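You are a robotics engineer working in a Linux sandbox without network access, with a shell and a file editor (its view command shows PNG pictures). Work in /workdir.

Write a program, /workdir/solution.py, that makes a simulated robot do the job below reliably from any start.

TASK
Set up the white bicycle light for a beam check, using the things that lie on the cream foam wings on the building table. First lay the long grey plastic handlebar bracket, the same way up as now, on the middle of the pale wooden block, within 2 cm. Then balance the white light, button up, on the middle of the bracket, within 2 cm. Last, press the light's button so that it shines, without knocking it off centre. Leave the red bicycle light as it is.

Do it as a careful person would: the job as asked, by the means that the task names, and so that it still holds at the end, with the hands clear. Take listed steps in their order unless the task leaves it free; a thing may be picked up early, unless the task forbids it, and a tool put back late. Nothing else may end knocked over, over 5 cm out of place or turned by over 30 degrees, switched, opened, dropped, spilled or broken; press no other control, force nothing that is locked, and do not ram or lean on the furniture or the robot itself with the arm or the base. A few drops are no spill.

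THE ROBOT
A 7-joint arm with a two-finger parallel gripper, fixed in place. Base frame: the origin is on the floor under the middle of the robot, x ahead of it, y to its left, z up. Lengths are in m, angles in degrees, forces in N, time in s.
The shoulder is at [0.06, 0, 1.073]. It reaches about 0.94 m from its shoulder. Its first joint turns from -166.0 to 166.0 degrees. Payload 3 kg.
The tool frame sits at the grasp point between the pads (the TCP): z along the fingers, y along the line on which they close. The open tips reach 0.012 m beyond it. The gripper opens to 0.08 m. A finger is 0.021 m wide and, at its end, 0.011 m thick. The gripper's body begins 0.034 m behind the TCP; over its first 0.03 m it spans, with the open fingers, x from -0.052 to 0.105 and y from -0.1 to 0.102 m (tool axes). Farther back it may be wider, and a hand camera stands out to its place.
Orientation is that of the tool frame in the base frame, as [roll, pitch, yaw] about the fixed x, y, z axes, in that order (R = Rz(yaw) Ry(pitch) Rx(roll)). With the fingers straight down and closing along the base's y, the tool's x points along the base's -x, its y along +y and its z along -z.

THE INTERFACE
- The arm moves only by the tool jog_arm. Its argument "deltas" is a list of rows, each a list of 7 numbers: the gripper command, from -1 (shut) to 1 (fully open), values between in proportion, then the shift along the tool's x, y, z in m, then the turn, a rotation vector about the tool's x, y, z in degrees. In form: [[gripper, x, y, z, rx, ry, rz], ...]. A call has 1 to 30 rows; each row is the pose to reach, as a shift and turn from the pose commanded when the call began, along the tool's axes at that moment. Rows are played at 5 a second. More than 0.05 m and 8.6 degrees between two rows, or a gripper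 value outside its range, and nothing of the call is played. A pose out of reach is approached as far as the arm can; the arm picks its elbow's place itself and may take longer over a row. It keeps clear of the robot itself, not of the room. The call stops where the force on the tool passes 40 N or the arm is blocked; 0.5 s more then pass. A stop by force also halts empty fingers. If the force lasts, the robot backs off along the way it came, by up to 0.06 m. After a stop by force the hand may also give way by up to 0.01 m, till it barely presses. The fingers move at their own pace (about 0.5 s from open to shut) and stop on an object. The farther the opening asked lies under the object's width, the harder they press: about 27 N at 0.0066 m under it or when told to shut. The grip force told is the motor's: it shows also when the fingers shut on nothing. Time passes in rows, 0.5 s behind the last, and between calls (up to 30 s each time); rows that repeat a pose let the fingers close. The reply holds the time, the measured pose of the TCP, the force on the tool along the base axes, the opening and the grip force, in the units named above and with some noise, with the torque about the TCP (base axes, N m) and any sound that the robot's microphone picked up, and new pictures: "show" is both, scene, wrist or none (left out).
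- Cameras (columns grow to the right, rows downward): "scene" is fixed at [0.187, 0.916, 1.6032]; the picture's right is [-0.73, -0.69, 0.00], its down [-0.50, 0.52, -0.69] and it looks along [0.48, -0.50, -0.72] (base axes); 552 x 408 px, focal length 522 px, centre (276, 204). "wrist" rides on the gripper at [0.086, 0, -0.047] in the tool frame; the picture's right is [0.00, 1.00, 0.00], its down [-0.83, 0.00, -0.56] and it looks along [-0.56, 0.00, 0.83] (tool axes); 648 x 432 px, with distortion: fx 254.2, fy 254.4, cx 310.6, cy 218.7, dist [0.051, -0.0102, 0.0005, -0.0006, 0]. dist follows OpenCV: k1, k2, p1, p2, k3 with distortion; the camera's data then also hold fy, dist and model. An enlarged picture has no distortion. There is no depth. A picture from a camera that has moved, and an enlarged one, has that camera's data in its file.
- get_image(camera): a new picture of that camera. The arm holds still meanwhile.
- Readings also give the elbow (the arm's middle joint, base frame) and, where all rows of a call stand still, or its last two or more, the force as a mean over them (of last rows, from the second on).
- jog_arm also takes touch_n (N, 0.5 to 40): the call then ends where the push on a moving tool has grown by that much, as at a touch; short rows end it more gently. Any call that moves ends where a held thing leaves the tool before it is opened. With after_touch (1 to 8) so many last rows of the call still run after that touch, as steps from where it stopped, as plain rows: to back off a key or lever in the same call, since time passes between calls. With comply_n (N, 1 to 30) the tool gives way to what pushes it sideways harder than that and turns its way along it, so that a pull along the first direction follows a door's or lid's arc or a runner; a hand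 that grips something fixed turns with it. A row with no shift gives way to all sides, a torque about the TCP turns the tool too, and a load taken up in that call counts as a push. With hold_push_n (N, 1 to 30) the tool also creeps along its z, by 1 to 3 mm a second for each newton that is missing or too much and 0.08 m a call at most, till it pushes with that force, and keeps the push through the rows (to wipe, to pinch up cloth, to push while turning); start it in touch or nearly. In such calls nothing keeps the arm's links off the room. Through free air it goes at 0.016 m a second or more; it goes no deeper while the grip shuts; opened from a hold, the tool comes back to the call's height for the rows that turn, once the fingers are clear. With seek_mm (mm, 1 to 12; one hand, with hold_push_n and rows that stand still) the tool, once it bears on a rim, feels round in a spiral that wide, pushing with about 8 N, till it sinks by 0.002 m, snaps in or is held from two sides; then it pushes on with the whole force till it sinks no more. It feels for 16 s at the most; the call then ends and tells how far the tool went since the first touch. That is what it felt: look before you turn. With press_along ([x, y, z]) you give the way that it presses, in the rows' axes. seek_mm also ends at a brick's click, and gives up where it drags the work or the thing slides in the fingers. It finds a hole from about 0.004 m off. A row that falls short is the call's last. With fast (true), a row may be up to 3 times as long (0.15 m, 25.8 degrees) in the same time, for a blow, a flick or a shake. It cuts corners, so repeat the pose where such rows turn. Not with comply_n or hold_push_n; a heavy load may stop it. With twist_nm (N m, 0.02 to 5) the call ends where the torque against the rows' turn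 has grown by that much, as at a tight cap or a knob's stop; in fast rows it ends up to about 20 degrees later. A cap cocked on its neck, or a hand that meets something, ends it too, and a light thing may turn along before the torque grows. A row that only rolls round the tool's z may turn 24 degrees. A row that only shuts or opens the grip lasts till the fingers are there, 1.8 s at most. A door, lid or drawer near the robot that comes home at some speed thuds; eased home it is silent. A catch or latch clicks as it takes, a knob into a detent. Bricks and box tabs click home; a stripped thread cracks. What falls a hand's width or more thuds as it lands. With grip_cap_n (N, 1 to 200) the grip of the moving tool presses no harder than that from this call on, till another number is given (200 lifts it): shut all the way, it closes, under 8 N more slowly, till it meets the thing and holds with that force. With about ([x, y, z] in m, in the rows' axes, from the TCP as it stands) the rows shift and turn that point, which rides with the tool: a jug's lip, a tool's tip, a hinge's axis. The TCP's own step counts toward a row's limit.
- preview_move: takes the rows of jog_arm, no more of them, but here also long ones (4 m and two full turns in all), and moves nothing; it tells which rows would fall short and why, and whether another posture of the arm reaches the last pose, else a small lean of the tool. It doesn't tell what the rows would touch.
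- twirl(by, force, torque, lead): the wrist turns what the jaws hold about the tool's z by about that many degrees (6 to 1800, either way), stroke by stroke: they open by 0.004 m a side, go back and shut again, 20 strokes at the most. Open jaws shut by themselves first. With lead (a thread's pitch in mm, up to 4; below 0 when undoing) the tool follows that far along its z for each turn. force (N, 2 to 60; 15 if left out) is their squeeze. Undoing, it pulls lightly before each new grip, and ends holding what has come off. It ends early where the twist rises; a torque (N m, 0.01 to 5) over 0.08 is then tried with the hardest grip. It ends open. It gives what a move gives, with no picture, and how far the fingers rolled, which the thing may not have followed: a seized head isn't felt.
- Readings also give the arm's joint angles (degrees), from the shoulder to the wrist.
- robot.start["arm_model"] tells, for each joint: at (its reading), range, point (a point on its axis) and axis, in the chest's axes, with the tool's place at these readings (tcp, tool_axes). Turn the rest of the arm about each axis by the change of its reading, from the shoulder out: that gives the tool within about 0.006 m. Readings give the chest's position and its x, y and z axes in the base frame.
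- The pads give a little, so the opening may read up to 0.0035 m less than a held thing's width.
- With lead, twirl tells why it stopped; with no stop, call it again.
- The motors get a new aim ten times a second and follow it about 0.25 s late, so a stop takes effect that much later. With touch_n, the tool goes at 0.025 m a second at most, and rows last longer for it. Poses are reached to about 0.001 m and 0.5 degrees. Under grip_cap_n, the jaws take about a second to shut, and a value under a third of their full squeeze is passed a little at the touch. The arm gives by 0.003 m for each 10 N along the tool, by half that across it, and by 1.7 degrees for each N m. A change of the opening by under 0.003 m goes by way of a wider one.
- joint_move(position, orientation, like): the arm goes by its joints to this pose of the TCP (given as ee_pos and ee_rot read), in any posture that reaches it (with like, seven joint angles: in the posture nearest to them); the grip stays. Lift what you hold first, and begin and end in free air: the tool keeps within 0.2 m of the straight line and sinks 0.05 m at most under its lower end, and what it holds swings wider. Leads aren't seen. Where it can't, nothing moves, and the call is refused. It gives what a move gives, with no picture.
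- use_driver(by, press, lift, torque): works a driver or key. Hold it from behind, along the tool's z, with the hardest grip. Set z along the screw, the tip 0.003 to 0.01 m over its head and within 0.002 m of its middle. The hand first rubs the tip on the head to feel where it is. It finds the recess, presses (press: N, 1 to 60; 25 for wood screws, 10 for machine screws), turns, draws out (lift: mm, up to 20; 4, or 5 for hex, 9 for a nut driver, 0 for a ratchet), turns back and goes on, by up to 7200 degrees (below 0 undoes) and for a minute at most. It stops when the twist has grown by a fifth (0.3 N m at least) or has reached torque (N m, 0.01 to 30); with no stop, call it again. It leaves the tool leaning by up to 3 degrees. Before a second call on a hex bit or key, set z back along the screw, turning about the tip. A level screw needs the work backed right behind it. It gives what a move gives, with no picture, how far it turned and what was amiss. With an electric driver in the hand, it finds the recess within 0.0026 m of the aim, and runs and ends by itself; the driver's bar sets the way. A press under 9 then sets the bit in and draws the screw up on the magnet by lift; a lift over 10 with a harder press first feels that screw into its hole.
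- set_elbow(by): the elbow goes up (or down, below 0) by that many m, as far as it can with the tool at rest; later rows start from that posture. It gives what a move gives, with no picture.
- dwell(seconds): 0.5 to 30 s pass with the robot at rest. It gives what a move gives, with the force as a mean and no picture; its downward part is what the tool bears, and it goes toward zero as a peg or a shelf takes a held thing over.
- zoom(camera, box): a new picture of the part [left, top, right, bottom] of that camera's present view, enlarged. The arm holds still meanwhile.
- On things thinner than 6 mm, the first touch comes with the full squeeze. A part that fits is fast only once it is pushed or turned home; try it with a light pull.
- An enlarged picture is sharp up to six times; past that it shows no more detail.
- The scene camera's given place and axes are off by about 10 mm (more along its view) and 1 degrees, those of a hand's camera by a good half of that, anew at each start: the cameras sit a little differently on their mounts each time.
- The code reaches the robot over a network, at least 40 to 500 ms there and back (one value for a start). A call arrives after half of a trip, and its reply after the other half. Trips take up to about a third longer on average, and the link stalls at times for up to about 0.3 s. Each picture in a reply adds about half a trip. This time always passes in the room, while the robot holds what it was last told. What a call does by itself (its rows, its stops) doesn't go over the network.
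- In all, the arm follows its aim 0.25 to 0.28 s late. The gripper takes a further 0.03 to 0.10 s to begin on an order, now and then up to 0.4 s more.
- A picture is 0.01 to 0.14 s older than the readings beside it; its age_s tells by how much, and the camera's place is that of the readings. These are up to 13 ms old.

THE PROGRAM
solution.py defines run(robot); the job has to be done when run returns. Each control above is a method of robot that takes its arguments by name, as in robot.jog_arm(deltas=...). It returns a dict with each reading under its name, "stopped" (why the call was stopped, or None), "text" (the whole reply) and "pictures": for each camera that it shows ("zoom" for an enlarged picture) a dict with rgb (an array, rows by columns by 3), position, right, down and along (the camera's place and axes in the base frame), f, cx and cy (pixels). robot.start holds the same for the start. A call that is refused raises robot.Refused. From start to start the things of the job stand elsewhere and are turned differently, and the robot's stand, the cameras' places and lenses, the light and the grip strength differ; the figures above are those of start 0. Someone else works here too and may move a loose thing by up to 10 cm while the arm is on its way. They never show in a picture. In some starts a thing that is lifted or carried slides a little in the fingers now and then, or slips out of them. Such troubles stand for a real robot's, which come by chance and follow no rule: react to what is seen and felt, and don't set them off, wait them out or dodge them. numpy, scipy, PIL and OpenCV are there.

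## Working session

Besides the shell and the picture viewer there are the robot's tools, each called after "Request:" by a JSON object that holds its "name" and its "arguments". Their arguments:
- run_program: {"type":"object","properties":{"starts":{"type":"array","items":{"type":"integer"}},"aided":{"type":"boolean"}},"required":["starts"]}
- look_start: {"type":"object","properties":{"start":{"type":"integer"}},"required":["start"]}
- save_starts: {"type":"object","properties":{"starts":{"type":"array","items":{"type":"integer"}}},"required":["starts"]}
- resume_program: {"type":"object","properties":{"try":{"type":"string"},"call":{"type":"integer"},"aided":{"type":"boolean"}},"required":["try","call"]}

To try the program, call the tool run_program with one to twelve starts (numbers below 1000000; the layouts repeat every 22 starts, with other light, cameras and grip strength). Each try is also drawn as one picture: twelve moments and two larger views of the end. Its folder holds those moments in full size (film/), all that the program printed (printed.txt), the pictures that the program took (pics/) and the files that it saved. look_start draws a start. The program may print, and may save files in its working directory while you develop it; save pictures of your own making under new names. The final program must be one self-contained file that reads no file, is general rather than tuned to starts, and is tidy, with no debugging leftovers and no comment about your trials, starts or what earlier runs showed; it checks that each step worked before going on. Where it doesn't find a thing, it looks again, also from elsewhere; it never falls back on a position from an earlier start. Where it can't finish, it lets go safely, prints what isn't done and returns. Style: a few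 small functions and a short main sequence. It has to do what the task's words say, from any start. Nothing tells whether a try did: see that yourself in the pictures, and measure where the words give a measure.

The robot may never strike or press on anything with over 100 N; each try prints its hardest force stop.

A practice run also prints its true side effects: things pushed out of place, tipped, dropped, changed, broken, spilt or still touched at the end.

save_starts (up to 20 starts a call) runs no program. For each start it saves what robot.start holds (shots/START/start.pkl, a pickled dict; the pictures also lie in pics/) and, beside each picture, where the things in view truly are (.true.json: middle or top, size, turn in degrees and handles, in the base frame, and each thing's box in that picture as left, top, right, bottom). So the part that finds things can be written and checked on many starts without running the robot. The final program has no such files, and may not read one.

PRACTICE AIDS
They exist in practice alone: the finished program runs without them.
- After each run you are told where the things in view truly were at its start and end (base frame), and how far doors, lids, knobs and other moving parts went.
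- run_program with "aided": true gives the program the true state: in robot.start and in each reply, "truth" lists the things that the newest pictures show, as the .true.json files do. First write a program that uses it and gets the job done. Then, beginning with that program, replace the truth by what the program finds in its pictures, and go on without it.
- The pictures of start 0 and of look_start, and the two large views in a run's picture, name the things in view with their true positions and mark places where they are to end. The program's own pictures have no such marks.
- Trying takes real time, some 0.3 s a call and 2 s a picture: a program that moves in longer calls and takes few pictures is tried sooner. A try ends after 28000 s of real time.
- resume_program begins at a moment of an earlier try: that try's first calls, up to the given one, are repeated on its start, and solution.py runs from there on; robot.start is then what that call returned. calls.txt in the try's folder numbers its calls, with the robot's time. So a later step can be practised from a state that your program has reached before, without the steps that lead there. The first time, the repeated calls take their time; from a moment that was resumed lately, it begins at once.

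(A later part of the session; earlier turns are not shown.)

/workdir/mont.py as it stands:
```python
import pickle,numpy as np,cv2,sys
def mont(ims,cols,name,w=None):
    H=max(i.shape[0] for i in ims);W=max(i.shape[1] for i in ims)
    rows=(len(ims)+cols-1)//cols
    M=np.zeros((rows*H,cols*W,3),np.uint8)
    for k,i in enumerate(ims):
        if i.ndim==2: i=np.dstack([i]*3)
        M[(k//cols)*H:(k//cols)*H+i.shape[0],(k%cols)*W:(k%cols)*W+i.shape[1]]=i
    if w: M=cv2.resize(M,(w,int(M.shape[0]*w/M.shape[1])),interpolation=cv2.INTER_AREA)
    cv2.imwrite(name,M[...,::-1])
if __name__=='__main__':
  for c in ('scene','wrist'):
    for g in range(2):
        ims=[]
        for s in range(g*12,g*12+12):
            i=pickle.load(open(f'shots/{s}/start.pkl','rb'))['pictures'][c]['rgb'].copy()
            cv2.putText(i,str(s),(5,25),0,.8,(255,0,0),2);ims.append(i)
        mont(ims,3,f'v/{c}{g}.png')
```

```bash
cd /workdir && cat dev/d_job.py
```

```text
# ---------------------------------------------------------------- handling

def first_in_reach(pos, headings, leans=UPRIGHT_FIRST):
    """The first (az, lean) in which the hand reaches the air over pos."""
    attitudes = (pair for pair in product(headings, leans) if reachable(pos + UP * 0.056, *pair))
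    return next(attitudes, (bearing(pos), 40))


def poking(pos, az, lean):
    """Where the TCP is when the lowest edge of the closed fingers is at pos."""
    edge = 0.012 * np.sin(np.radians(lean)) - 0.009 * np.cos(np.radians(lean)) * np.clip(lean / 8, -1, 1)
    return pos + UP * tip_drop(lean) - heading(az) * edge


def bear_on(hand, point, az, lean):
    """Feel down with the lowest edge of the closed fingers; True if it rests on something at point."""
    pos = poking(point, az, lean)
    hand.open_to(0)
    return hand.travel(pos + UP * 0.014, az, lean) and not hand.feel(pos - UP * 0.006, 2, step=0.002)


def tip_back(hand, spot):
    """Roll the light from its side on to its underside, with the edge of the fingertips on top of it."""
    face, turns = heading(spot.yaw), sorted(range(-135, 181, 45), key=abs)
    az, lean = first_in_reach(spot.pos, [spot.yaw + turn for turn in turns], (24, 18, 32))
    if bear_on(hand, spot.pos - face * (0.006 + 0.009 * abs(face @ heading(az + 90))), az, lean):
        pivot = hand.pos - UP * (LIGHT.width + 0.0015)
        arc = [pivot + LIGHT.width * (UP * np.cos(turn) - face * np.sin(turn))
               for turn in np.radians(range(0, 55, 5))]
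        hand.follow([np.array([*point, az, lean]) for point in arc], touch_n=15)
    hand.move(hand.pos + UP * 0.03, step=0.015)


def freeing_shift(hand, thing, spot):
    """The best short slide for the thing: clear of other things, well in reach, not over the brink."""
    def dislike(way, length):
        shift = way * length
        close = within(spot.around - shift, thing, spot, 0.014).sum()
        struck = sum(within(spot.around - shift * part, thing, spot).sum() for part in (0.5, 1))
        brink = darkness(hand.views, grid(spot.pos + shift + way * 0.04, 0.02, 0.005)).mean()
        outward = max(0, radius(spot.pos + shift) - 0.83)
        return np.tanh(close / 20) + 2 * np.tanh(struck / 10) + 8 * brink + 30 * outward + 3 * length

    slides = product([heading(spot.yaw + turn) for turn in range(0, 360, 30)], (0.014, 0.04, 0.07))
    way, length = min(slides, key=lambda entry: dislike(*entry))
    return way * length


def slide(hand, thing, spot):
    """Draw a thing that is hemmed in or too far off over the wing, with the fingertips on one end."""
    ends = [spot.pos + heading(spot.yaw) * side * (thing.length / 2 - 0.007) for side in (-1, 1)]
    touches = [(end, bearing(end), lean) for lean, end in product(range(18, 57, 2), ends)
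               if reachable(poking(end, bearing(end), lean) + UP * 0.014, bearing(end), lean)]
    if not touches:
        raise Unfinished(f"the {thing.name} is out of reach")
    shift = freeing_shift(hand, thing, spot)
    if bear_on(hand, *touches[0]):
        down = attitude(hand.az, hand.lean).inv().apply(-UP).tolist()
        path = [hand.pose] * 3 + line(hand.pose, hand.pose + [*shift, 0, 0], 0.003)
        hand.follow(path, hold_push_n=3, press_along=down)
    hand.move(hand.pos + UP * 0.03, step=0.015)


def find(hand, thing, known, hints):
    """Look closely for the thing at the hints, at the place that the fingers hid, then all around;
    note what is seen in known."""
    hidden = [pos - heading(bearing(pos)) * 0.08 for pos in hints[:1]]
    wider = (pos for shift in (-12, 12) for pos in sightings(survey(hand, shift), thing))
    for pos in chain(hints, hidden, wider):
        for _ in range(4):
            views, points = inspect(hand, thing, pos)
            spots = recognise(views[0], points, pos)
            known.update({other: spot for other, spot in spots.items() if level_gap(spot.pos, pos) < 0.045})
            if thing in spots:
                if known.get(thing) is spots[thing]:
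                    return
                pos = spots[thing].pos
            elif thing is LIGHT and (tipped := on_its_side(views, points, pos)):
                tip_back(hand, tipped)
                pos = tipped.pos + UP * (LIGHT.height - LIGHT.width)
            else:
                break
    raise Unfinished(f"the {thing.name} is not to be seen the right way up")


def crowding(grip, opening, points):
    """How surely (0 to 1) the open hand would meet raised points on its way down to the grip."""
    x, y, z = attitude(grip.az, grip.lean).inv().apply(points - grip.pos).T
    fingers = (abs(x) < 0.012) & (z < 0.01) & (abs(abs(y) - opening / 2 - 0.005) < 0.01 - 0.2 * z)
    body = ((abs(x) < 0.032) & (abs(y) < 0.103)) | ((abs(x - 0.025) < 0.085) & (abs(y) < 0.03))
    return 1 - np.exp(-np.sum(fingers | (body & (z < -0.024 - 0.35 * abs(x)))) / 8)


def plan_grip(thing, spot, liked_lean, failed):
    """The best (Grip, opening) in reach, or None: clear of other things, square on, leaning as
    liked, with the strap behind, and unlike the grips that failed."""
    near, ranked = spot.around[np.linalg.norm(spot.around - spot.pos, axis=1) < 0.15], []
    for (along, width, cost), turn, skew, lean, aside in product(
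            thing.grips, (0, 180), range(-21, 22, 7), range(-15, 40, 5), (0, -0.004, 0.004)):
        az, opening = spot.yaw + turn + skew, width + 0.018 + 0.0006 * max(0, abs(skew) - 14)
        pos = (spot.pos + heading(spot.yaw) * along + heading(az + 90) * aside
               + UP * (tip_drop(lean) + 0.002 - thing.height))
        if not reachable(pos + UP * 0.03, az, lean):
            continue
        grip = Grip(pos, az, lean, width, along if turn else -along, turn)
        cost += 8 * crowding(grip, opening, near) + (skew / 16) ** 2 + 200 * abs(aside)
        cost += max(0, liked_lean - lean) / 8 + abs(lean) / 40 + 2.5 * bool(thing.strap and not turn)
        cost += abs(wrap(az - bearing(pos), -309)) / 250
        cost += 30 * max(0, radius(pos + attitude(az, lean).apply([0.11, 0, -0.065])) - 0.88)
        for old in failed:
            if level_gap(old.pos, pos) < 0.02:
                cost += abs(lean) / 8 + 3 * (abs(wrap(2 * (az - old.az))) < 20 and abs(lean - old.lean) < 18)
        ranked.append((cost, grip, opening))
    return min(ranked, key=lambda entry: entry[0])[1:] if ranked else None


def take(hand, grip, points):
    """Pass over the raised points to the grip, feel down and close the fingers; True if it holds."""
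    tallest = points[np.hypot(*(points - hand.pos).T[:2]) < 0.06, 2].max(initial=0)
    if hand.feel(grip.pos + UP * np.clip(tallest + 0.022 - grip.pos[2], 0.028, 0.055), step=0.02):
        hand.feel(grip.pos)
    if np.linalg.norm(hand.pos - grip.pos) < 0.007:
        hand.open_to(0)
        if abs(hand.width - grip.width) < 0.005:
            return True
    let_go(hand)
    return False


def let_go(hand):
    """Let a held thing settle between barely open fingers, then open them and rise."""
    if hand.holding:
        hand.open_to(hand.width + 0.005)
        hand.open_to(min(hand.width + 0.014, 0.08))
    hand.move(hand.pos + UP * 0.03, step=0.015)


def pick_up(hand, thing, spot, liked_lean, failed):
    """One try at gripping the thing; the Grip if it holds. What cannot be got at is slid clear."""
    plan = plan_grip(thing, spot, liked_lean, failed)
    if plan:
        grip, opening = plan
        hand.open_to(opening)
        hand.travel(overhead(grip.pos, grip.pos[2] + 0.055), grip.az, grip.lean)
        failures = sum(level_gap(old.pos, grip.pos) < 0.02 for old in failed)
        if (failures or still_there(hand, thing, spot, 0.45)) and take(hand, grip, spot.around):
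            return grip
        failed.append(grip)
    if not plan or failures >= (1 if crowding(grip, opening, spot.around) > 0.9 else 2):
        slide(hand, thing, spot)
    return None


def forget(thing, known):
    """Drop the raised points that belong to a thing, now that it is held."""
    for other, spot in known.items():
        known[other] = spot._replace(around=spot.around[~within(spot.around, thing, known[thing], 0.008)])


def low_route(stops, step, thing, grip, raised, strap):
    """Poses through the stops, just high enough for the held thing to pass over the raised points
    even if it pivots in the fingers. Its strap hangs down this far, and has to clear the points
    that it comes nearer to."""
    def seen_from(pose):
        middle = pose[:3] + heading(pose[3]) * grip.ahead
        along, across = ((raised - middle) @ heading(pose[3] + grip.turn + turn) for turn in (0, 90))
        return along, across, np.hypot(along - np.clip(along, 0, thing.length / 2 + strap), across)

    path = np.array([stops[0], *chain(*(line(*leg, step) for leg in zip(stops, stops[1:])))])
    at_rest, beneath = seen_from(np.array([*grip.pos, grip.az]))[2], raised[:, 2] < grip.pos[2] - 0.01
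    margin, heights = np.clip(at_rest - 0.003, 0.01 * beneath, 0.025), []
    for pose in path:
        along, across, gap = seen_from(pose)
        under = (gap < margin) | ((abs(across) < 0.033) & (abs(along) < thing.length / 2 + 0.015))
        droop = np.clip(1.6 * (along - thing.length / 2), 0, strap) * (gap < margin)
        sag = thing.length / 2 * np.sin(np.radians(abs(pose[4] - grip.lean) + PIVOT))
        obstacle = np.sort(np.where(under, raised[:, 2] + droop, 0))[-4]
        heights.append(max(grip.pos[2] + 0.028, obstacle + sag + 0.03))
    rows = np.arange(len(path))
    path[:, 2] = [np.max(heights - 0.02 * np.maximum(abs(rows - row) - 1, 0)) for row in rows]
    return path


def hazard(hand, grip, path):
    """How ill advised a route is: long, high, beside the dark floor, out of the arm's reach, or
    pushing the strap ahead, where it may jam."""
    dark = darkness(hand.views, path[:, None, :3] + [heading(turn) * 0.07 for turn in range(0, 360, 45)])
    beyond = sum(not reachable(pose[:3], *pose[3:]) for pose in path)
    pushed = sum(max(0, (new - old)[:3] @ heading(old[3] + grip.turn)) for old, new in zip(path, path[1:]))
    return np.sum((path[:, 2] - WING_Z) ** 2 * (1 + 6 * dark.mean(1))) + 0.02 * beyond + 0.5 * pushed


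def carry(hand, thing, grip, goal, known, strap, step=0.03):
    """Take the held thing low over the wings to the goal (x, y, z, az, lean), turning it where its
    strap has room; True if it is still held."""
    raised = [spot.around for spot in known.values()]
    for other in known.keys() - {thing}:
        top = grid(known[other].pos, 0.1, 0.005)
        raised.append(top[within(top, other, known[other])])
    places = grid(hand.pos, 0.12, 0.04).reshape(-1, 3) if strap else []
    halts = [[]] + [[[*pos, hand.az, hand.lean], [*pos, *goal[3:]]] for pos in places]
    routes = [low_route([hand.pose, *halt, goal], step, thing, grip, np.concatenate(raised), strap)
              for halt in halts]
    path = min(routes, key=lambda route: hazard(hand, grip, route))
    hand.follow([*line(hand.pose, path[0]), *path[1:]])
    return hand.holding


def lower(hand, pos, slack):
    """Lower the held thing until it rests, with the TCP no more than slack over pos."""
    if hand.pos[2] > pos[2] + slack + 0.02:
        hand.move(pos + UP * (slack + 0.01), step=0.015)
    for force, extra in ((2.5, 0), (3.5, 0), (5.0, 0.008)):
        if not hand.holding or hand.feel(pos - UP * 0.008, force, step=0.004):
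            return False
        if hand.pos[2] < pos[2] + slack + extra:
            return True
    return False


def set_down(hand):
    """Lower whatever is still held until it rests, and let it go."""
    if hand.holding:
        hand.feel(np.array([*hand.pos[:2], WING_Z]), 3, step=0.004)
        let_go(hand)


def plan_release(grip, base, spot):
    """The hand pose that puts the held thing's middle on that of base, leaning as nearly as it was
    gripped. The bracket is laid pointing away from the robot, and the light along the bracket."""
    headings = [bearing(spot.pos) - 5] if base is BLOCK else range(spot.yaw, spot.yaw + 360, 30)
    ranked = []
    for az, lean in product(headings, range(-15, 41)):
        pos = spot.pos - heading(az) * grip.ahead + UP * (tip_drop(grip.lean) + 0.002)
        if all(reachable(pos + UP * 0.06 - heading(az) * short, az, lean) for short in (0, 0.11)):
            askew = abs(wrap(2 * (az - spot.yaw))) / 2 + abs(wrap(az - bearing(pos))) / 10
            ranked.append((abs(lean - grip.lean) + askew, pos, az, lean))
    if not ranked:
        raise Unfinished(f"the {base.name} is out of reach")
    return min(ranked, key=lambda entry: entry[0])[1:]


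def put(hand, thing, grip, base, known):
    """Bring the held thing in over the middle of base and, if base is there, set it down on it."""
    def bring(short, strap, step=0.03):
        goal = [*(pos - heading(az) * short), az, lean]
        return hand.holding and carry(hand, thing, grip, goal, known, strap, step)

    spot = known[base]
    pos, az, lean = plan_release(grip, base, spot)
    trailing, leading = (thing.strap, 0) if grip.turn else (0, thing.strap)
    slack = 0.009 + thing.length / 2 * np.sin(np.radians(abs(lean - grip.lean)))
    share = 0.3 if base is BLOCK else 0.6   # the pale block's edges are faint
    found_again = any(level_gap(old, spot.pos) < 0.005 for old in hand.missed)
    if trailing:
        bring(0.11, trailing)
    ready = bring(0.055, leading) and (found_again or still_there(hand, base, spot, share))
    if ready and bring(0, leading, step=0.005) and lower(hand, pos, slack):
        let_go(hand)


def lay_down(hand, thing, grip, pos, known):
    """Lay the held thing down at pos, with any strap towards the robot."""
    az = bearing(pos) + 180 - grip.turn if thing.strap else grip.az
    carry(hand, thing, grip, [*pos, az, grip.lean], known, thing.strap)
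    set_down(hand)


def transfer(hand, thing, base, known, failed):
    """One try at moving the thing to the middle of base, and a look at where it then lies."""
    spot, goal = known[thing], known[base].pos
    _, liked = first_in_reach(goal + UP * 0.02, [bearing(goal)])
    grip = pick_up(hand, thing, spot, liked, failed)
    if not grip:
        return find(hand, thing, known, [spot.pos])
    forget(thing, known)
    aside = hand.sources.setdefault(thing, grip.pos) if thing is LIGHT else grip.pos
    distance = level_gap(grip.pos, goal)
    if base is BRACKET and not centred(known, BRACKET, BLOCK, 0.016):   # clear the way for the bracket
        lay_down(hand, thing, grip, aside, known)
    elif thing.strap and not grip.turn and distance > 0.15:             # held strap first: turn it round
        lay_down(hand, thing, grip, goal + (grip.pos - goal) * 0.17 / distance, known)
    else:
        put(hand, thing, grip, base, known)
    if missed := hand.holding:
        lay_down(hand, thing, grip, aside, known)
    last = hand.pos + heading(hand.az) * grip.ahead
    last[2] = goal[2] + thing.height if level_gap(last, goal) < 0.08 else spot.pos[2]
    find(hand, thing, known, [last, spot.pos])
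    if missed:
        hand.missed.append(goal)
        find(hand, base, known, [goal])


def press(hand, spot, force):
    """Press the light's button straight down, with the lowest edge of the closed fingers."""
    button = spot.pos + heading(spot.yaw) * BUTTON + UP * 0.002
    headings = sorted(range(spot.yaw, spot.yaw + 360, 45),
                      key=lambda az: abs(wrap(az - bearing(button))) + 90 * bool((az - spot.yaw) % 180))
    az, lean = first_in_reach(button, headings)
    pos = poking(button, az, lean)
    hand.open_to(0)
    if hand.travel(pos + UP * 0.012, az, lean):
        down = line(hand.pose, [*(pos - UP * 0.009), az, lean], 0.001)
        back = line(down[-1], [*(pos + UP * 0.02), az, lean], 0.015)
        hand.follow([*down, *back], touch_n=force, after_touch=3)


# ---------------------------------------------------------------- the job

def centred(known, thing, base, tolerance):
    """Whether the thing was last seen resting on the middle of base."""
    if thing not in known or base not in known:
        return False
    offset = known[thing].pos - known[base].pos
    return np.hypot(*offset[:2]) < tolerance and abs(offset[2] - thing.height) < 0.009


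def stack(hand, thing, base, known, tolerance=0.009):
    """Move the thing until it has been set down, and is seen to lie, on the middle of base."""
    failed, tries = [], 0
    while hand.dropped or not centred(known, thing, base, tolerance if tries < 3 else 0.016):
        if (tries := tries + 1) > 12:
            raise Unfinished(f"the {thing.name} does not stay on the {base.name}")
        if (base is BRACKET and not centred(known, BRACKET, BLOCK, 0.016)
                and all(level_gap(known[LIGHT].pos, known[other].pos) > 0.08 for other in (BRACKET, BLOCK))):
            stack(hand, BRACKET, BLOCK, known)
        transfer(hand, thing, base, known, failed)


def switch_on(hand, known):
    """Press the button until the lens is seen to light up with the light still on the middle."""
    for force in (2.5, 2.5, 3, 4, 8, 3, 4, 8):
        spot = known[LIGHT]
        before = glow(hand, spot)
        press(hand, spot, force)
        lit = np.max(glow(hand, spot) - maximum_filter1d(before, 11)) > 0.125
        find(hand, LIGHT, known, [spot.pos])
        if lit and centred(known, LIGHT, BRACKET, 0.014):
            return True
        stack(hand, LIGHT, BRACKET, known, 0.014)
    return False


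def report(known, shining):
    """Print whatever part of the job is not done."""
    for thing, base in ((BRACKET, BLOCK), (LIGHT, BRACKET)):
        if not centred(known, thing, base, 0.018):
            print(f"Not done: the {thing.name} is not on the middle of the {base.name}.")
    if not shining:
        print("Not done: the white light is not switched on.")


def run(robot):
    hand, known, shining = Hand(robot), {}, False
    try:
        views = survey(hand)
        for thing in (BLOCK, LIGHT, BRACKET):
            find(hand, thing, known, sightings(views, thing))
        stack(hand, BRACKET, BLOCK, known)
        stack(hand, LIGHT, BRACKET, known)
        shining = switch_on(hand, known)
    except (Unfinished, robot.Refused) as reason:
        print("Stopped:", reason)
    set_down(hand)
    hand.move(overhead(hand.pos, TRAVEL_Z + 0.08))
    report(known, shining)
```

```bash
cd /workdir && ls runs/052_start105 runs/052_start105/pics | head -150 && cat dev/steps.py && cat dev/seq.py && cat dev/lens3.py && cat dev/replay.py && cat dev/routes.py
```

```text
runs/052_start105:
calls.txt
film
film.png
pics
printed.txt
solution.py

runs/052_start105/pics:
000_scene.json
000_scene.png
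000_wrist.json
000_wrist.png
005_wrist.json
005_wrist.png
009_wrist.json
009_wrist.png
014_wrist.json
014_wrist.png
017_wrist.json
017_wrist.png
021_wrist.json
021_wrist.png
024_wrist.json
024_wrist.png
028_wrist.json
028_wrist.png
034_wrist.json
034_wrist.png
036_wrist.json
036_wrist.png
038_wrist.json
038_wrist.png
042_wrist.json
042_wrist.png
044_wrist.json
044_wrist.png
046_wrist.json
046_wrist.png
049_wrist.json
049_wrist.png
056_wrist.json
056_wrist.png
058_wrist.json
058_wrist.png
060_wrist.json
060_wrist.png
065_wrist.json
065_wrist.png
072_wrist.json
072_wrist.png
085_wrist.json
085_wrist.png
087_wrist.json
087_wrist.png
090_wrist.json
090_wrist.png
095_wrist.json
095_wrist.png
102_wrist.json
102_wrist.png
114_wrist.json
114_wrist.png
116_wrist.json
116_wrist.png
118_wrist.json
118_wrist.png
124_wrist.json
124_wrist.png
125_zoom.json
125_zoom.png
136_wrist.json
136_wrist.png
137_zoom.json
137_zoom.png
142_wrist.json
142_wrist.png
144_wrist.json
144_wrist.png
147_wrist.json
147_wrist.png
153_wrist.json
153_wrist.png
154_zoom.json
154_zoom.png
164_wrist.json
164_wrist.png
165_zoom.json
165_zoom.png
171_wrist.json
171_wrist.png
173_wrist.json
173_wrist.png
175_wrist.json
175_wrist.png
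181_wrist.json
181_wrist.png
182_zoom.json
182_zoom.png
192_wrist.json
192_wrist.png
193_zoom.json
193_zoom.png
198_wrist.json
198_wrist.png
200_wrist.json
200_wrist.png
202_wrist.json
202_wrist.png
208_wrist.json
208_wrist.png
209_zoom.json
209_zoom.png
219_wrist.json
219_wrist.png
220_zoom.json
220_zoom.png
226_wrist.json
226_wrist.png
228_wrist.json
228_wrist.png
230_wrist.json
230_wrist.png
235_wrist.json
235_wrist.png
236_zoom.json
236_zoom.png
246_wrist.json
246_wrist.png
247_zoom.json
247_zoom.png
253_wrist.json
253_wrist.png
255_wrist.json
255_wrist.png
257_wrist.json
257_wrist.png
263_wrist.json
263_wrist.png
264_zoom.json
264_zoom.png
273_wrist.json
273_wrist.png
274_zoom.json
274_zoom.png
280_wrist.json
280_wrist.png
282_wrist.json
282_wrist.png
284_wrist.json
# first picture of each inspect and each still_there picture of a clean run
import sys,glob,re,cv2
sys.path.insert(0,'/workdir')
from mont import mont
ims=[]
for a in sys.argv[1:]:
    name,lo,hi=a.split(':'); r=glob.glob('/workdir/runs/'+name)[0]
    C=[l.split() for l in open(r+'/calls.txt')]; s=''.join({'jog_arm':'j','joint_move':'M','get_image':'p','zoom':'Z'}.get(c[3],'?') for c in C)
    P=sorted(p for p in glob.glob(r+'/pics/*wrist.png'))[1:]; idx=[i for i,c in enumerate(s) if c=='p']
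    assert len(P)==len(idx),(len(P),len(idx))
    for p,i in zip(P,idx):
        if int(lo)<=i<=int(hi) and s[i-2]!='p':
            im=cv2.resize(cv2.imread(p)[...,::-1],(324,216),interpolation=cv2.INTER_AREA).copy(); cv2.putText(im,'%s c%d'%(r.split('start')[1],i),(3,15),0,.5,(255,0,0),1); ims.append(im)
mont(ims,4,'/workdir/v/m.png')
import sys,glob,json,re
for r in sorted((x for a in sys.argv[1:] for x in glob.glob('/workdir/runs/'+a+'*')), key=lambda r:(r.split('_start')[0],int(r.split('start')[1]))):
    C=[l.split() for l in open(r+'/calls.txt')]; s=''.join({'jog_arm':'j','joint_move':'M','get_image':'p','zoom':'Z'}.get(c[3],'?') for c in C)
    s=re.sub(r'^j(j?Mjp){7}','SURVEY ',s); s=re.sub(r'j?Mjj?p(jp){2,3}',' I ',s); s=re.sub(r'jj?Mjj?pZjj?Mjjjj?Mjj?pZ',' PRESS ',s)
    print(r.split('/')[-1],len(C),re.sub(' +',' ',s))
import glob,sys,cv2
sys.path.insert(0,'/workdir')
from mont import mont
ims=[]
for r in sorted((x for a in sys.argv[1:] for x in glob.glob('/workdir/runs/'+a+'*')), key=lambda r:(r.split('_start')[0],int(r.split('start')[1]))):
    P=sorted(glob.glob(r+'/pics/*zoom*.png'))
    for p in P[:1]+P[-1:]:
        im=cv2.resize(cv2.imread(p)[...,::-1],(200,200),interpolation=cv2.INTER_AREA).copy(); cv2.putText(im,r.split('start')[1]+'/%d'%(len(P)//2),(3,15),0,.5,(255,0,0),1); ims.append(im)
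mont(ims,6,'/workdir/v/m.png')
import glob,json,sys,numpy as np,cv2
sys.path.insert(0,'/workdir')
import solution as S
from solution import *
class FH:
    def __init__(s): s.mount=np.zeros(6); s.views=[]; s.holding=False; s.width=0.0
def load(r):
    C=[l.split() for l in open(r+'/calls.txt')]; s=''.join({'jog_arm':'j','joint_move':'M','get_image':'p','zoom':'Z'}.get(c[3],'?') for c in C)
    P=sorted(glob.glob(r+'/pics/*wrist.png'))[1:]; idx=[i for i,c in enumerate(s) if c=='p']
    return dict(zip(idx,P)),s
def view(h,p,width=0.0,holding=False):
    j=json.load(open(p[:-4]+'.json')); pic={k:(np.array(v) if isinstance(v,list) else v) for k,v in j.items()}; pic['rgb']=cv2.imread(p)[...,::-1].copy()
    ax=np.array([j[k] for k in('right','down','along')]); x=-0.83*ax[1]-0.56*ax[2]; z=-0.56*ax[1]+0.83*ax[2]
    h.pos=np.array(j['position'])-0.086*x+0.047*z; h.az=np.degrees(np.arctan2(x[1],x[0])); h.lean=np.degrees(np.arctan2(z@heading(h.az),-z[2])); h.width=width; h.holding=holding
    return View(h,pic)
if __name__=='__main__':
    P,s=load('runs/049_start93'); h=FH(); K=sorted(P); print(K[:30])
    V=[view(h,P[k]) for k in K[:7]]; calibrate(h,V); print(h.mount.round(4))
    V2=[view(h,P[k]) for k in (24,26,28,30)]; calibrate(h,V2); print(h.mount.round(4))
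    print([p.round(3) for p in sightings(V,LIGHT)])
    for ks in ((33,35,37,39),(85,87,89,91)):
        W=[view(h,P[k]) for k in ks]; calibrate(h,W); print(h.mount.round(4))
        pos=np.array([.523,.338,.907]); pts=relief(W,pos)
        G=guesses(W[0],LIGHT,pos); 
        for sc,g in sorted(G,key=lambda e:-e[0])[:5]:
            own=within(pts,LIGHT,g,-0.002); l=locate(W[0],pts,LIGHT,g)
            print(ks[0],'guess %.2f'%sc,g.pos.round(3),g.yaw,'own',own.sum(),np.percentile(pts[own,2],[10,50,90]).round(3) if own.any() else '','->%.2f'%l[0],l[1].pos.round(3),l[1].yaw)
# replay the first looks of clean runs, plan the light's first carry, draw it on the survey mosaic
import sys,re,pickle,os; sys.path.insert(0,'/workdir/dev')
from replay import *
from mont import mont
def prepare(r):
    f='/workdir/dev/rt_%s.pkl'%r.split('/')[-1]
    P,s=load(r); K=sorted(P); h=FH(); V=[view(h,P[k]) for k in K[:7]]
    groups=[[i for i in range(m.start(),m.end()) if s[i]=='p'] for m in re.finditer(r'Mjj?p(jp){2,3}',s)][:3]
    if os.path.exists(f):
        h.mount,kn=pickle.load(open(f,'rb')); h.views=V+[view(h,P[k]) for g in groups[:2] for k in g]
        return h,{t:Spot(*kn[t.name]) for t in (BLOCK,LIGHT,BRACKET) if t.name in kn}
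    calibrate(h,V); known={}
    for g in groups:
        W=[view(h,P[k]) for k in g]; calibrate(h,W); c=W[0].eye*[1,1,0]+heading(bearing(W[0].eye))*0.015+UP*0.91
        known.update({t:sp for t,sp in recognise(W[0],relief(W,c),c).items() if level_gap(sp.pos,c)<0.07})
    pickle.dump((h.mount,{t.name:tuple(sp) for t,sp in known.items()}),open(f,'wb')); return h,known
def plan(r):
    h,known=prepare(r)
    if LIGHT not in known or BLOCK not in known: return None
    b=known[BLOCK]; known[BRACKET]=Spot(b.pos+UP*.019,int(bearing(b.pos))-5+180,b.around); goal=known[BRACKET].pos
    grip,_=plan_grip(LIGHT,known[LIGHT],first_in_reach(goal+UP*.02,[bearing(goal)])[1],[]); forget(LIGHT,known)
    h.pos,h.az,h.lean,h.holding=grip.pos,grip.az,grip.lean,True; h.pose=np.array([*grip.pos,grip.az,grip.lean]); paths=[]
    def follow(p,**o): paths.append(np.array([h.pose,*p])); h.holding=False
    h.follow=follow; d=level_gap(grip.pos,goal)
    if not grip.turn and d>0.15: S.lay_down(h,LIGHT,grip,goal+(grip.pos-goal)*0.17/d,known)
    else: S.put(h,LIGHT,grip,BRACKET,known)
    p=paths[0]; c=(grip.pos+goal)/2*[1,1,0]+UP*WING_Z; G=grid(c,0.26,0.0016); ims=[]
    for v in h.views[:7]:
        px=v.project(G); im=cv2.remap(v.picture['rgb'],px,None,cv2.INTER_LINEAR).astype(float); im[~v.sample(G)[1]]=np.nan; ims.append(im)
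    im=np.uint8(np.nan_to_num(np.nanmedian(ims,0))).copy(); to=lambda q:tuple(np.int32((q[:2]-G[0,0,:2])/0.0016).tolist())
    for q in p:
        col=(0,160,0) if q[2]<grip.pos[2]+0.04 else (255,140,0) if q[2]<0.965 else (255,0,0)
        cv2.line(im,to(q),to(q[:3]+heading(q[3]+grip.turn)*0.078),col,1)
    im=im[::-1].copy(); cv2.putText(im,'%s t%d n%d hi%d z%.3f'%(r.split('start')[1],grip.turn,len(p),(p[:,2]>0.96).sum(),p[:,2].max()),(3,15),0,.5,(0,0,255),2); return im
if __name__=='__main__':
    import warnings; warnings.simplefilter('ignore')
    from multiprocessing import Pool
    R=[glob.glob('/workdir/runs/0[45]*_start%s'%a)[-1] for a in sys.argv[1:]]
    mont([i for i in Pool(2).map(plan,R) if i is not None],4,'/workdir/v/m.png')
```

```bash
cd /workdir && cat > dev/zz.py <<'E'
import glob,sys,cv2
sys.path.insert(0,'/workdir')
from mont import mont
ims=[]
for a in sys.argv[1:]:
  for r in glob.glob('/workdir/runs/'+a):
    for p in sorted(glob.glob(r+'/pics/*zoom*.png')):
        im=cv2.resize(cv2.imread(p)[...,::-1],(250,250),interpolation=cv2.INTER_AREA).copy(); cv2.putText(im,r.split('start')[1]+' '+p.split('/')[-1][:3],(3,15),0,.5,(255,0,0),1); ims.append(im)
mont(ims,4,'/workdir/v/m.png')
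E
python3 dev/zz.py 052_start105; sed -n 118,142p runs/052_start105/calls.txt | cut -c1-220; cat runs/052_start105/printed.txt
```

```text
118 234.0 s get_image
119 235.4 s jog_arm
120 235.6 s get_image
121 237.3 s jog_arm
122 237.5 s get_image
123 242.4 s jog_arm
124 243.6 s joint_move
125 244.8 s jog_arm
126 250.6 s jog_arm
127 250.8 s get_image
128 251.1 s zoom
129 252.9 s jog_arm
130 254.0 s joint_move
131 255.3 s jog_arm
132 260.7 s jog_arm
133 262.4 s jog_arm
134 265.1 s joint_move
135 266.2 s jog_arm
136 272.0 s jog_arm
137 272.2 s get_image
138 272.5 s zoom
139 274.0 s jog_arm
140 275.9 s joint_move
141 277.0 s jog_arm
142 281.1 s jog_arm
```

View /workdir/v/m.png

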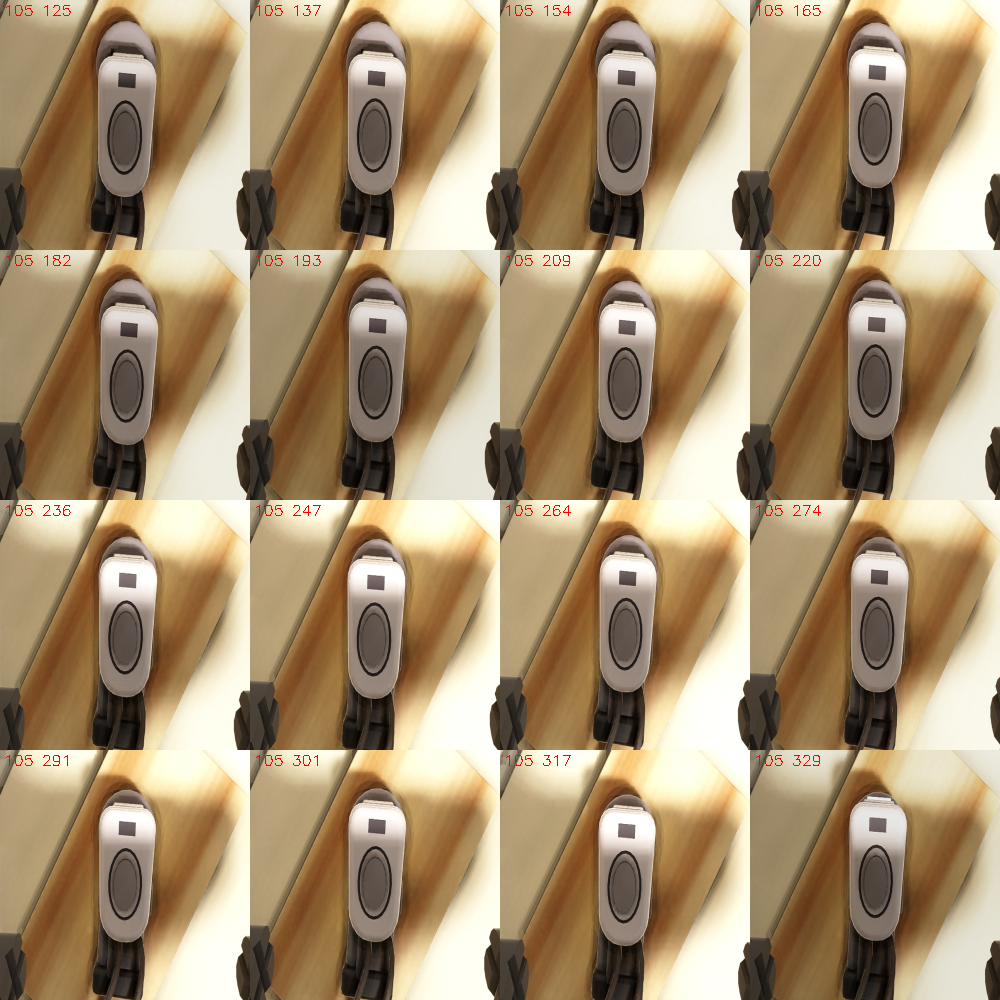

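```bash
cd /workdir && python3 - <<'E'
import glob,cv2
from mont import mont
ims=[]
for p in sorted(glob.glob('runs/052_start105/pics/*zoom*.png')):
    im=cv2.imread(p)[...,::-1]; H,W=im.shape[:2]
    im=im[int(H*.08):int(H*.38),int(W*.33):int(W*.69)]
    im=cv2.resize(im,(300,250),interpolation=cv2.INTER_CUBIC).copy(); cv2.putText(im,p.split('/')[-1][:3],(3,15),0,.5,(255,0,0),1); ims.append(im)
mont(ims,4,'v/m.png')
E
cat dev/z_log.py; cat g.sh; grep -l "press" runs/0[34]*/printed.txt | tail -30
```

```text
import pickle, sys, re, builtins
_log = open('log.txt', 'w'); _T = {}; _tag = ['']
_N = {'wooden block': ('spruce block', .009), 'bracket': ('handlebar bracket', .008), 'white light on its side': ('white bicycle light', .0155), 'white light': ('white bicycle light', .0085)}
def print(*a):
    _log.write(' '.join(str(x) for x in a) + '\n'); _log.flush()
    if a and str(a[0]).startswith(('Not done', 'Stopped')): builtins.print(*a)
def _err(thing, spot):
    t = _T.get(_N[thing.name][0])
    if not t: return ''
    return 'err %s %d tilt %d' % (np.int32(np.round((spot.pos - t['centre'] - UP * _N[thing.name][1]) * 1e3)), wrap(spot.yaw - t['yaw']), t['tilt'])
_follow, _open = Hand.follow, Hand.open_to
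def follow(s, path, **o):
    ok = _follow(s, path, **o); r = s.reply; who = sys._getframe(1)
    while who.f_code.co_name in ('move', 'feel', 'follow'): who = who.f_back
    heard = re.findall(r'heard[^\n]*', r['text'])
    print('go', '%5.1f' % r['clock'], who.f_code.co_name, np.round(path[-1][:3], 3), 'az', round(s.az), 'ln', round(s.lean), 'e', np.round((s.pos - path[-1][:3]) * 1e3).astype(int), 'w', r['grip_width'], r['grip_force'],
          'zmax %.3f rows %d' % (max(p[2] for p in path), len(path)) if who.f_code.co_name == 'carry' else '', '' if ok else 'STOP ' + (r['stopped'] or 'short')[17:45], heard or '')
    return ok
def open_to(s, w):
    _open(s, w); print('open', round(w, 3), s.width, s.reply['grip_force'], re.findall(r'heard[^\n]*', s.reply['text']) or '')
Hand.follow, Hand.open_to = follow, open_to
def look(hand):
    r = hand.robot.get_image(camera='wrist'); _T.clear(); _T.update({x['name']: x for x in r.get('truth', [])}); who = sys._getframe(1)
    while who.f_code.co_name in ('look_from', '<listcomp>'): who = who.f_back
    with open('data.pkl', 'ab') as f:
        pickle.dump(dict(tag=who.f_code.co_name, pic=r['pictures']['wrist'], truth=r.get('truth', []), ee_pos=hand.pos, ee_rot=hand.reply['ee_rot'], width=hand.width, holding=hand.holding, mount=hand.mount, clock=hand.reply['clock']), f)
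    return View(hand, r['pictures']['wrist'])
def _wrap(name, after):
    f = globals()[name]
    def g(*a):
        out = f(*a); after(out, *a); return out
    globals()[name] = g
_S = []
_wrap('locate', lambda out, v, p, t, *a: _S.append((t, *out)))
def _flush(*a):
    print('SEE', ' | '.join('%s %d %s %d %s' % (t.name[:5] if t not in TIPPED.values() else 'tipped', sc * 100, sp.pos.round(3), sp.yaw, _err(t, sp)) if sc > 0.52 else '(%s %d)' % (t.name[:5], sc * 100) for t, sc, sp in _S if sc > 0.42)); _S.clear()
_wrap('recognise', _flush); _wrap('on_its_side', lambda out, *a: (print('SEE side', out and (out.pos.round(3), out.yaw, _err(TIPPED[1], out)), sorted(int(s[1] * 100) for s in _S)[-4:]), _S.clear()))
_wrap('sightings', lambda out, v, t: print('SIGHT', t.name, *[p[:2].round(3) for p in out]))
_O = [0]
_wrap('outline_match', lambda out, *a: _O.__setitem__(0, out))
_wrap('still_there', lambda out, h, t, s, sh: print('STILL', t.name, out, '%.2f' % _O[0].max(), _err(t, s)))
_P = [np.zeros(30)]
_wrap('glow', lambda out, h, s: (print('SHINES', '%.2f' % np.max(out - maximum_filter1d(_P[0], 11))), _P.__setitem__(0, out)))
_wrap('plan_grip', lambda out, t, s, lk, f: print('GRIP', out and '%s az %d skew %d turn %d lean %d ahead %.3f crowd %.2f' % (out[0].pos.round(3), out[0].az, wrap(out[0].az - s.yaw - out[0].turn), out[0].turn, out[0].lean, out[0].ahead, crowding(*out, s.around[~within(s.around, t, s, 0.006)].tolist() or [[0, 0, 0]])), 'liked', lk))

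_View = View
class View(_View):
    def __init__(s, hand, picture):
        _View.__init__(s, hand, picture)
        if sys._getframe(1).f_code.co_name == 'glow':
            with open('zoom.pkl', 'ab') as f: pickle.dump(picture, f)
for f in "$@"; do echo "== $f"; grep -E '^(SEE|STILL.*False|SHINES|GRIP|END|Not|Stopped|open 0 0.0[1-9][0-9]* [0-9]\.)|STOP|heard|zmax (1|0.9[7-9])' $f/log.txt | grep -vE 'lower.* (8|9|10|11|12|13)\] w|zmax 0.9[0-6][0-9] rows ([1-9]|13) $' | sed -E 's/  */ /g; s/STOP.*on the tool chan[a-z]*/TOUCH/; s/\[ /[/g; s/\b0\././g; s/ tilt [0-5]\b//g; s/ \| \([a-z]* [0-9/-]*\)//g; s/ crowd .00//; s/^go [0-9.]* //; s/^press.*heard: //; s/ ahead [-.0-9]*//; s/^(SEE [a-z]* [0-9]*) \[[^]]*\] -?[0-9]* err/\1/' | cut -c1-130 | tr '\n' ';' | sed 's/;GRIP/\nGRIP/g'; echo; done
```

View /workdir/v/m.png

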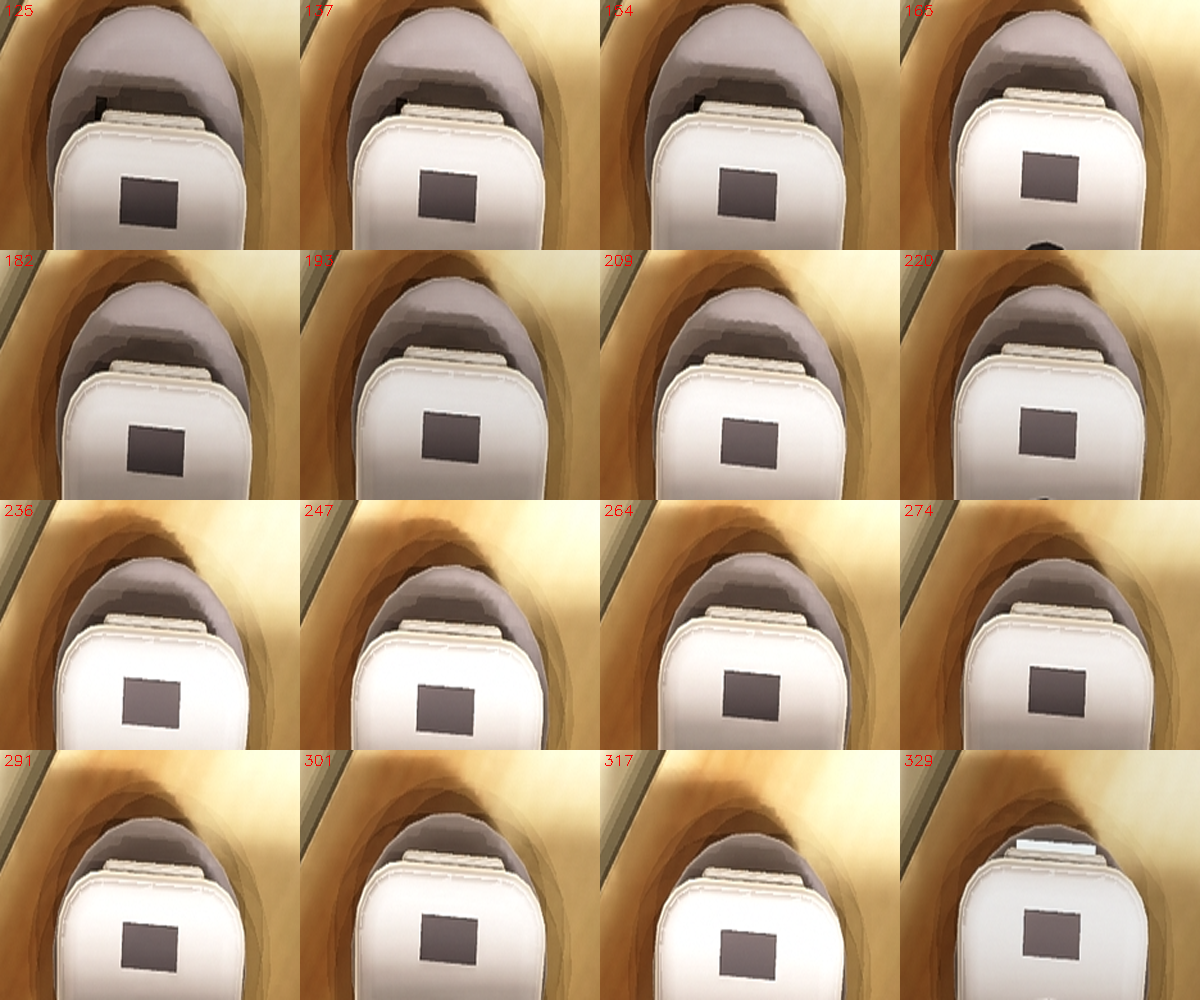

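```bash
cd /workdir && cat dev/x9.py; cat dev/x5.py | head -60; grep -h "^go.*press" runs/0[34]*/log.txt | sed -E 's/ +/ /g' | cut -c1-200 | tail -40
```

```text
_ARM = {'at': [-5.08, -52.55, 36.32, 141.8, 28.16, 85.29, 16.48], 'range': [[-164.0, 164.0], [-99.0, 99.0], [-164.0, 164.0], [6.0, 174.0], [-164.0, 164.0], [-33.0, 179.0], [-209.0, 119.0]], 'point': [[0.06, 0.0, 0.0], [0.06, 0.0, 0.0], [-0.1899, 0.0222, 0.1922], [-0.1453, 0.0673, 0.2449], [0.2164, 0.2149, 0.2858], [0.2164, 0.2149, 0.2858], [0.3007, 0.2399, 0.1788]], 'axis': [[0.0, 0.0, 1.0], [0.0885, 0.9961, 0.0], [-0.7908, 0.0702, 0.6081], [-0.2874, 0.8345, -0.4702], [0.9556, 0.2828, -0.0823], [-0.2838, 0.9589, 0.0002], [-0.0001, 0.0001, -1.0]], 'slides': [False, False, False, False, False, False, False], 'tcp': [0.3007, 0.2399, 0.0788], 'tool_axes': [[-1.0, 0.0, 0.0001], [0.0, 1.0, 0.0001], [-0.0001, 0.0001, -1.0]]}
_SC = dict(position=np.array([0.6304, -0.0058, 1.7009]), along=np.array([-0.1358, 0.6364, -0.7593]))
_run = run
def run(robot):
    robot.start['arm_model'] = _ARM
    robot.start.setdefault('pictures', {})
    robot.start['pictures'] = dict(robot.start['pictures'] or {}, scene=_SC)
    _run(robot)

def switch_on(hand, known):
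    spot = known[LIGHT]
    def press2(force, step, backs):
        button = spot.pos + heading(spot.yaw) * BUTTON + UP * 0.002
        az, lean = first_in_reach(button, [spot.yaw + 180])
        pos = poking(button, az, lean)
        hand.open_to(0)
        hand.travel(pos + UP * 0.012, az, lean)
        down = line(hand.pose, [*(pos - UP * 0.009), az, lean], step)
        if backs:
            back = line(down[-1], [*(pos + UP * 0.02), az, lean], 0.015)
            hand.follow([*down, *back], touch_n=force, after_touch=3)
        else:
            hand.follow(down, touch_n=force)
            print('TEXT', hand.reply['text'][:900].replace('\n', ' / '))
            hand.move(pos + UP * 0.02)
    before = glow(hand, spot)
    for force, step, backs in [(2.5, .001, 1)] * 3 + [(5, .001, 1)] * 3 + [(2.5, .001, 0)] * 3 + [(5, .001, 0)] * 3 + [(8, .002, 1)] * 3:
        press2(force, step, backs)
        after = glow(hand, spot)
        print('RESULT', force, step, backs, 'on %.2f off %.2f' % (np.max(after - maximum_filter1d(before, 13)), np.max(before - maximum_filter1d(after, 13))), _err(LIGHT, spot))
        before = after
    return True
go 339.8 press2 [0.708 0.459 0.981] az 26 ln 2 e [0 1 7] w 0.0 27.1 ['heard: click']
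go 358.1 press2 [0.708 0.459 0.981] az 26 ln 2 e [2 1 8] w 0.0 25.2 ['heard: click']
go 376.5 press2 [0.708 0.459 0.981] az 26 ln 2 e [ 0 -1 8] w 0.0 23.2 ['heard: click']
go 393.6 press2 [0.708 0.459 0.952] az 26 ln 2 e [ 0 -1 9] w 0.0 18.2 STOP : the force on the tool chan ['heard: click']
go 394.6 press2 [0.708 0.459 0.981] az 26 ln 2 e [ 0 1 -1] w 0.0 18.2 
go 412.6 press2 [0.708 0.459 0.952] az 26 ln 2 e [ 1 -1 8] w 0.0 26.8 STOP : the force on the tool chan ['heard: click']
go 413.5 press2 [0.708 0.459 0.981] az 26 ln 2 e [-1 0 0] w 0.0 27.3 
go 431.5 press2 [0.708 0.459 0.952] az 26 ln 2 e [1 0 8] w 0.0 27.4 STOP : the force on the tool chan ['heard: click']
go 432.4 press2 [0.708 0.459 0.981] az 26 ln 2 e [-1 1 0] w 0.0 27.2 
go 450.6 press2 [0.708 0.459 0.952] az 26 ln 2 e [0 1 8] w 0.0002 27.1 STOP : the force on the tool chan ['heard: click']
go 451.6 press2 [0.708 0.459 0.981] az 26 ln 2 e [ 0 -1 0] w 0.0002 26.7 
go 469.9 press2 [0.708 0.459 0.952] az 26 ln 2 e [0 0 8] w 0.0002 26.9 STOP : the force on the tool chan ['heard: click']
go 470.9 press2 [0.708 0.459 0.981] az 26 ln 2 e [ 0 0 -2] w 0.0002 27.0 
go 489.2 press2 [0.708 0.459 0.952] az 26 ln 2 e [1 0 8] w 0.0001 25.8 STOP : the force on the tool chan ['heard: click']
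go 490.2 press2 [0.708 0.459 0.981] az 26 ln 2 e [ 0 0 -2] w 0.0001 26.6 
go 508.5 press2 [0.708 0.459 0.981] az 26 ln 2 e [0 0 7] w 0.0 27.3 ['heard: click']
go 525.5 press2 [0.708 0.459 0.981] az 26 ln 2 e [0 0 8] w 0.0001 27.3 ['heard: click']
go 543.1 press2 [0.708 0.459 0.981] az 26 ln 2 e [-1 -1 8] w 0.0 18.9 ['heard: click, click']
go 366.4 press [0.791 0.422 0.983] az 26 ln 14 e [0 0 7] w 0.0 21.7 ['heard: click']
go 226.7 press [0.566 0.482 0.977] az 40 ln 0 e [0 1 8] w 0.0 26.7 ['heard: click']
go 310.3 press [0.698 0.456 0.979] az 28 ln 0 e [-1 0 7] w 0.0 19.0 ['heard: click']
go 254.7 press [0.75 0.502 0.981] az 34 ln 16 e [0 1 7] w 0.0 22.1 ['heard: click']
go 241.0 press [ 0.433 -0.79 0.984] az -66 ln 24 e [ 0 -1 6] w 0.0 34.8 ['heard: click, click']
go 284.7 press [ 0.434 -0.791 0.984] az -66 ln 24 e [-1 0 7] w 0.0 35.1 ['heard: click']
go 228.8 press [0.707 0.455 0.981] az 32 ln 2 e [ 1 -1 7] w 0.0 27.2 ['heard: click']
go 407.5 press [0.783 0.445 0.985] az 32 ln 16 e [ 1 -1 8] w 0.0 28.6 ['heard: click, click']
go 457.1 press [0.783 0.444 0.985] az 32 ln 16 e [ 0 -1 7] w 0.0001 28.5 ['heard: click, click']
go 454.3 press [0.64 0.422 0.981] az 28 ln 0 e [-1 1 6] w 0.0 28.1 ['heard: click']
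go 457.3 press [0.758 0.528 0.982] az 30 ln 24 e [-1 0 5] w 0.0 28.2 ['heard: click']
go 503.2 press [0.757 0.53 0.982] az 30 ln 24 e [-1 1 7] w 0.0 28.0 ['heard: click, click']
go 390.5 press [0.641 0.412 0.981] az 30 ln 0 e [ 1 -1 8] w 0.0 28.7 ['heard: click']
go 517.8 press [0.64 0.409 0.981] az 32 ln 0 e [0 0 7] w 0.0 25.4 ['heard: click']
go 702.6 press [0.782 0.442 0.985] az 28 ln 16 e [-1 -2 5] w 0.0 28.9 ['heard: click']
go 335.9 press [0.795 0.422 0.983] az 28 ln 16 e [-2 1 7] w 0.0 23.2 ['heard: click, click']
go 381.5 press [0.796 0.422 0.983] az 28 ln 16 e [ 0 -1 6] w 0.0 22.6 ['heard: click']
go 328.7 press [0.693 0.454 0.979] az 28 ln 0 e [-1 -1 8] w 0.0002 19.5 ['heard: click, click, click']
go 439.6 press [ 0.809 -0.19 0.981] az -4 ln 0 e [1 0 8] w 0.0 19.4 ['heard: click']
go 521.3 press [0.752 0.502 0.982] az 34 ln 18 e [0 1 8] w 0.0001 18.5 ['heard: click, click, click, click']
go 564.6 press [0.752 0.502 0.982] az 34 ln 18 e [0 0 6] w 0.0 18.0 ['heard: click']
go 607.0 press [0.754 0.503 0.98 ] az 30 ln 18 e [ 0 0 10] w 0.0 18.4 ['heard: click']
```

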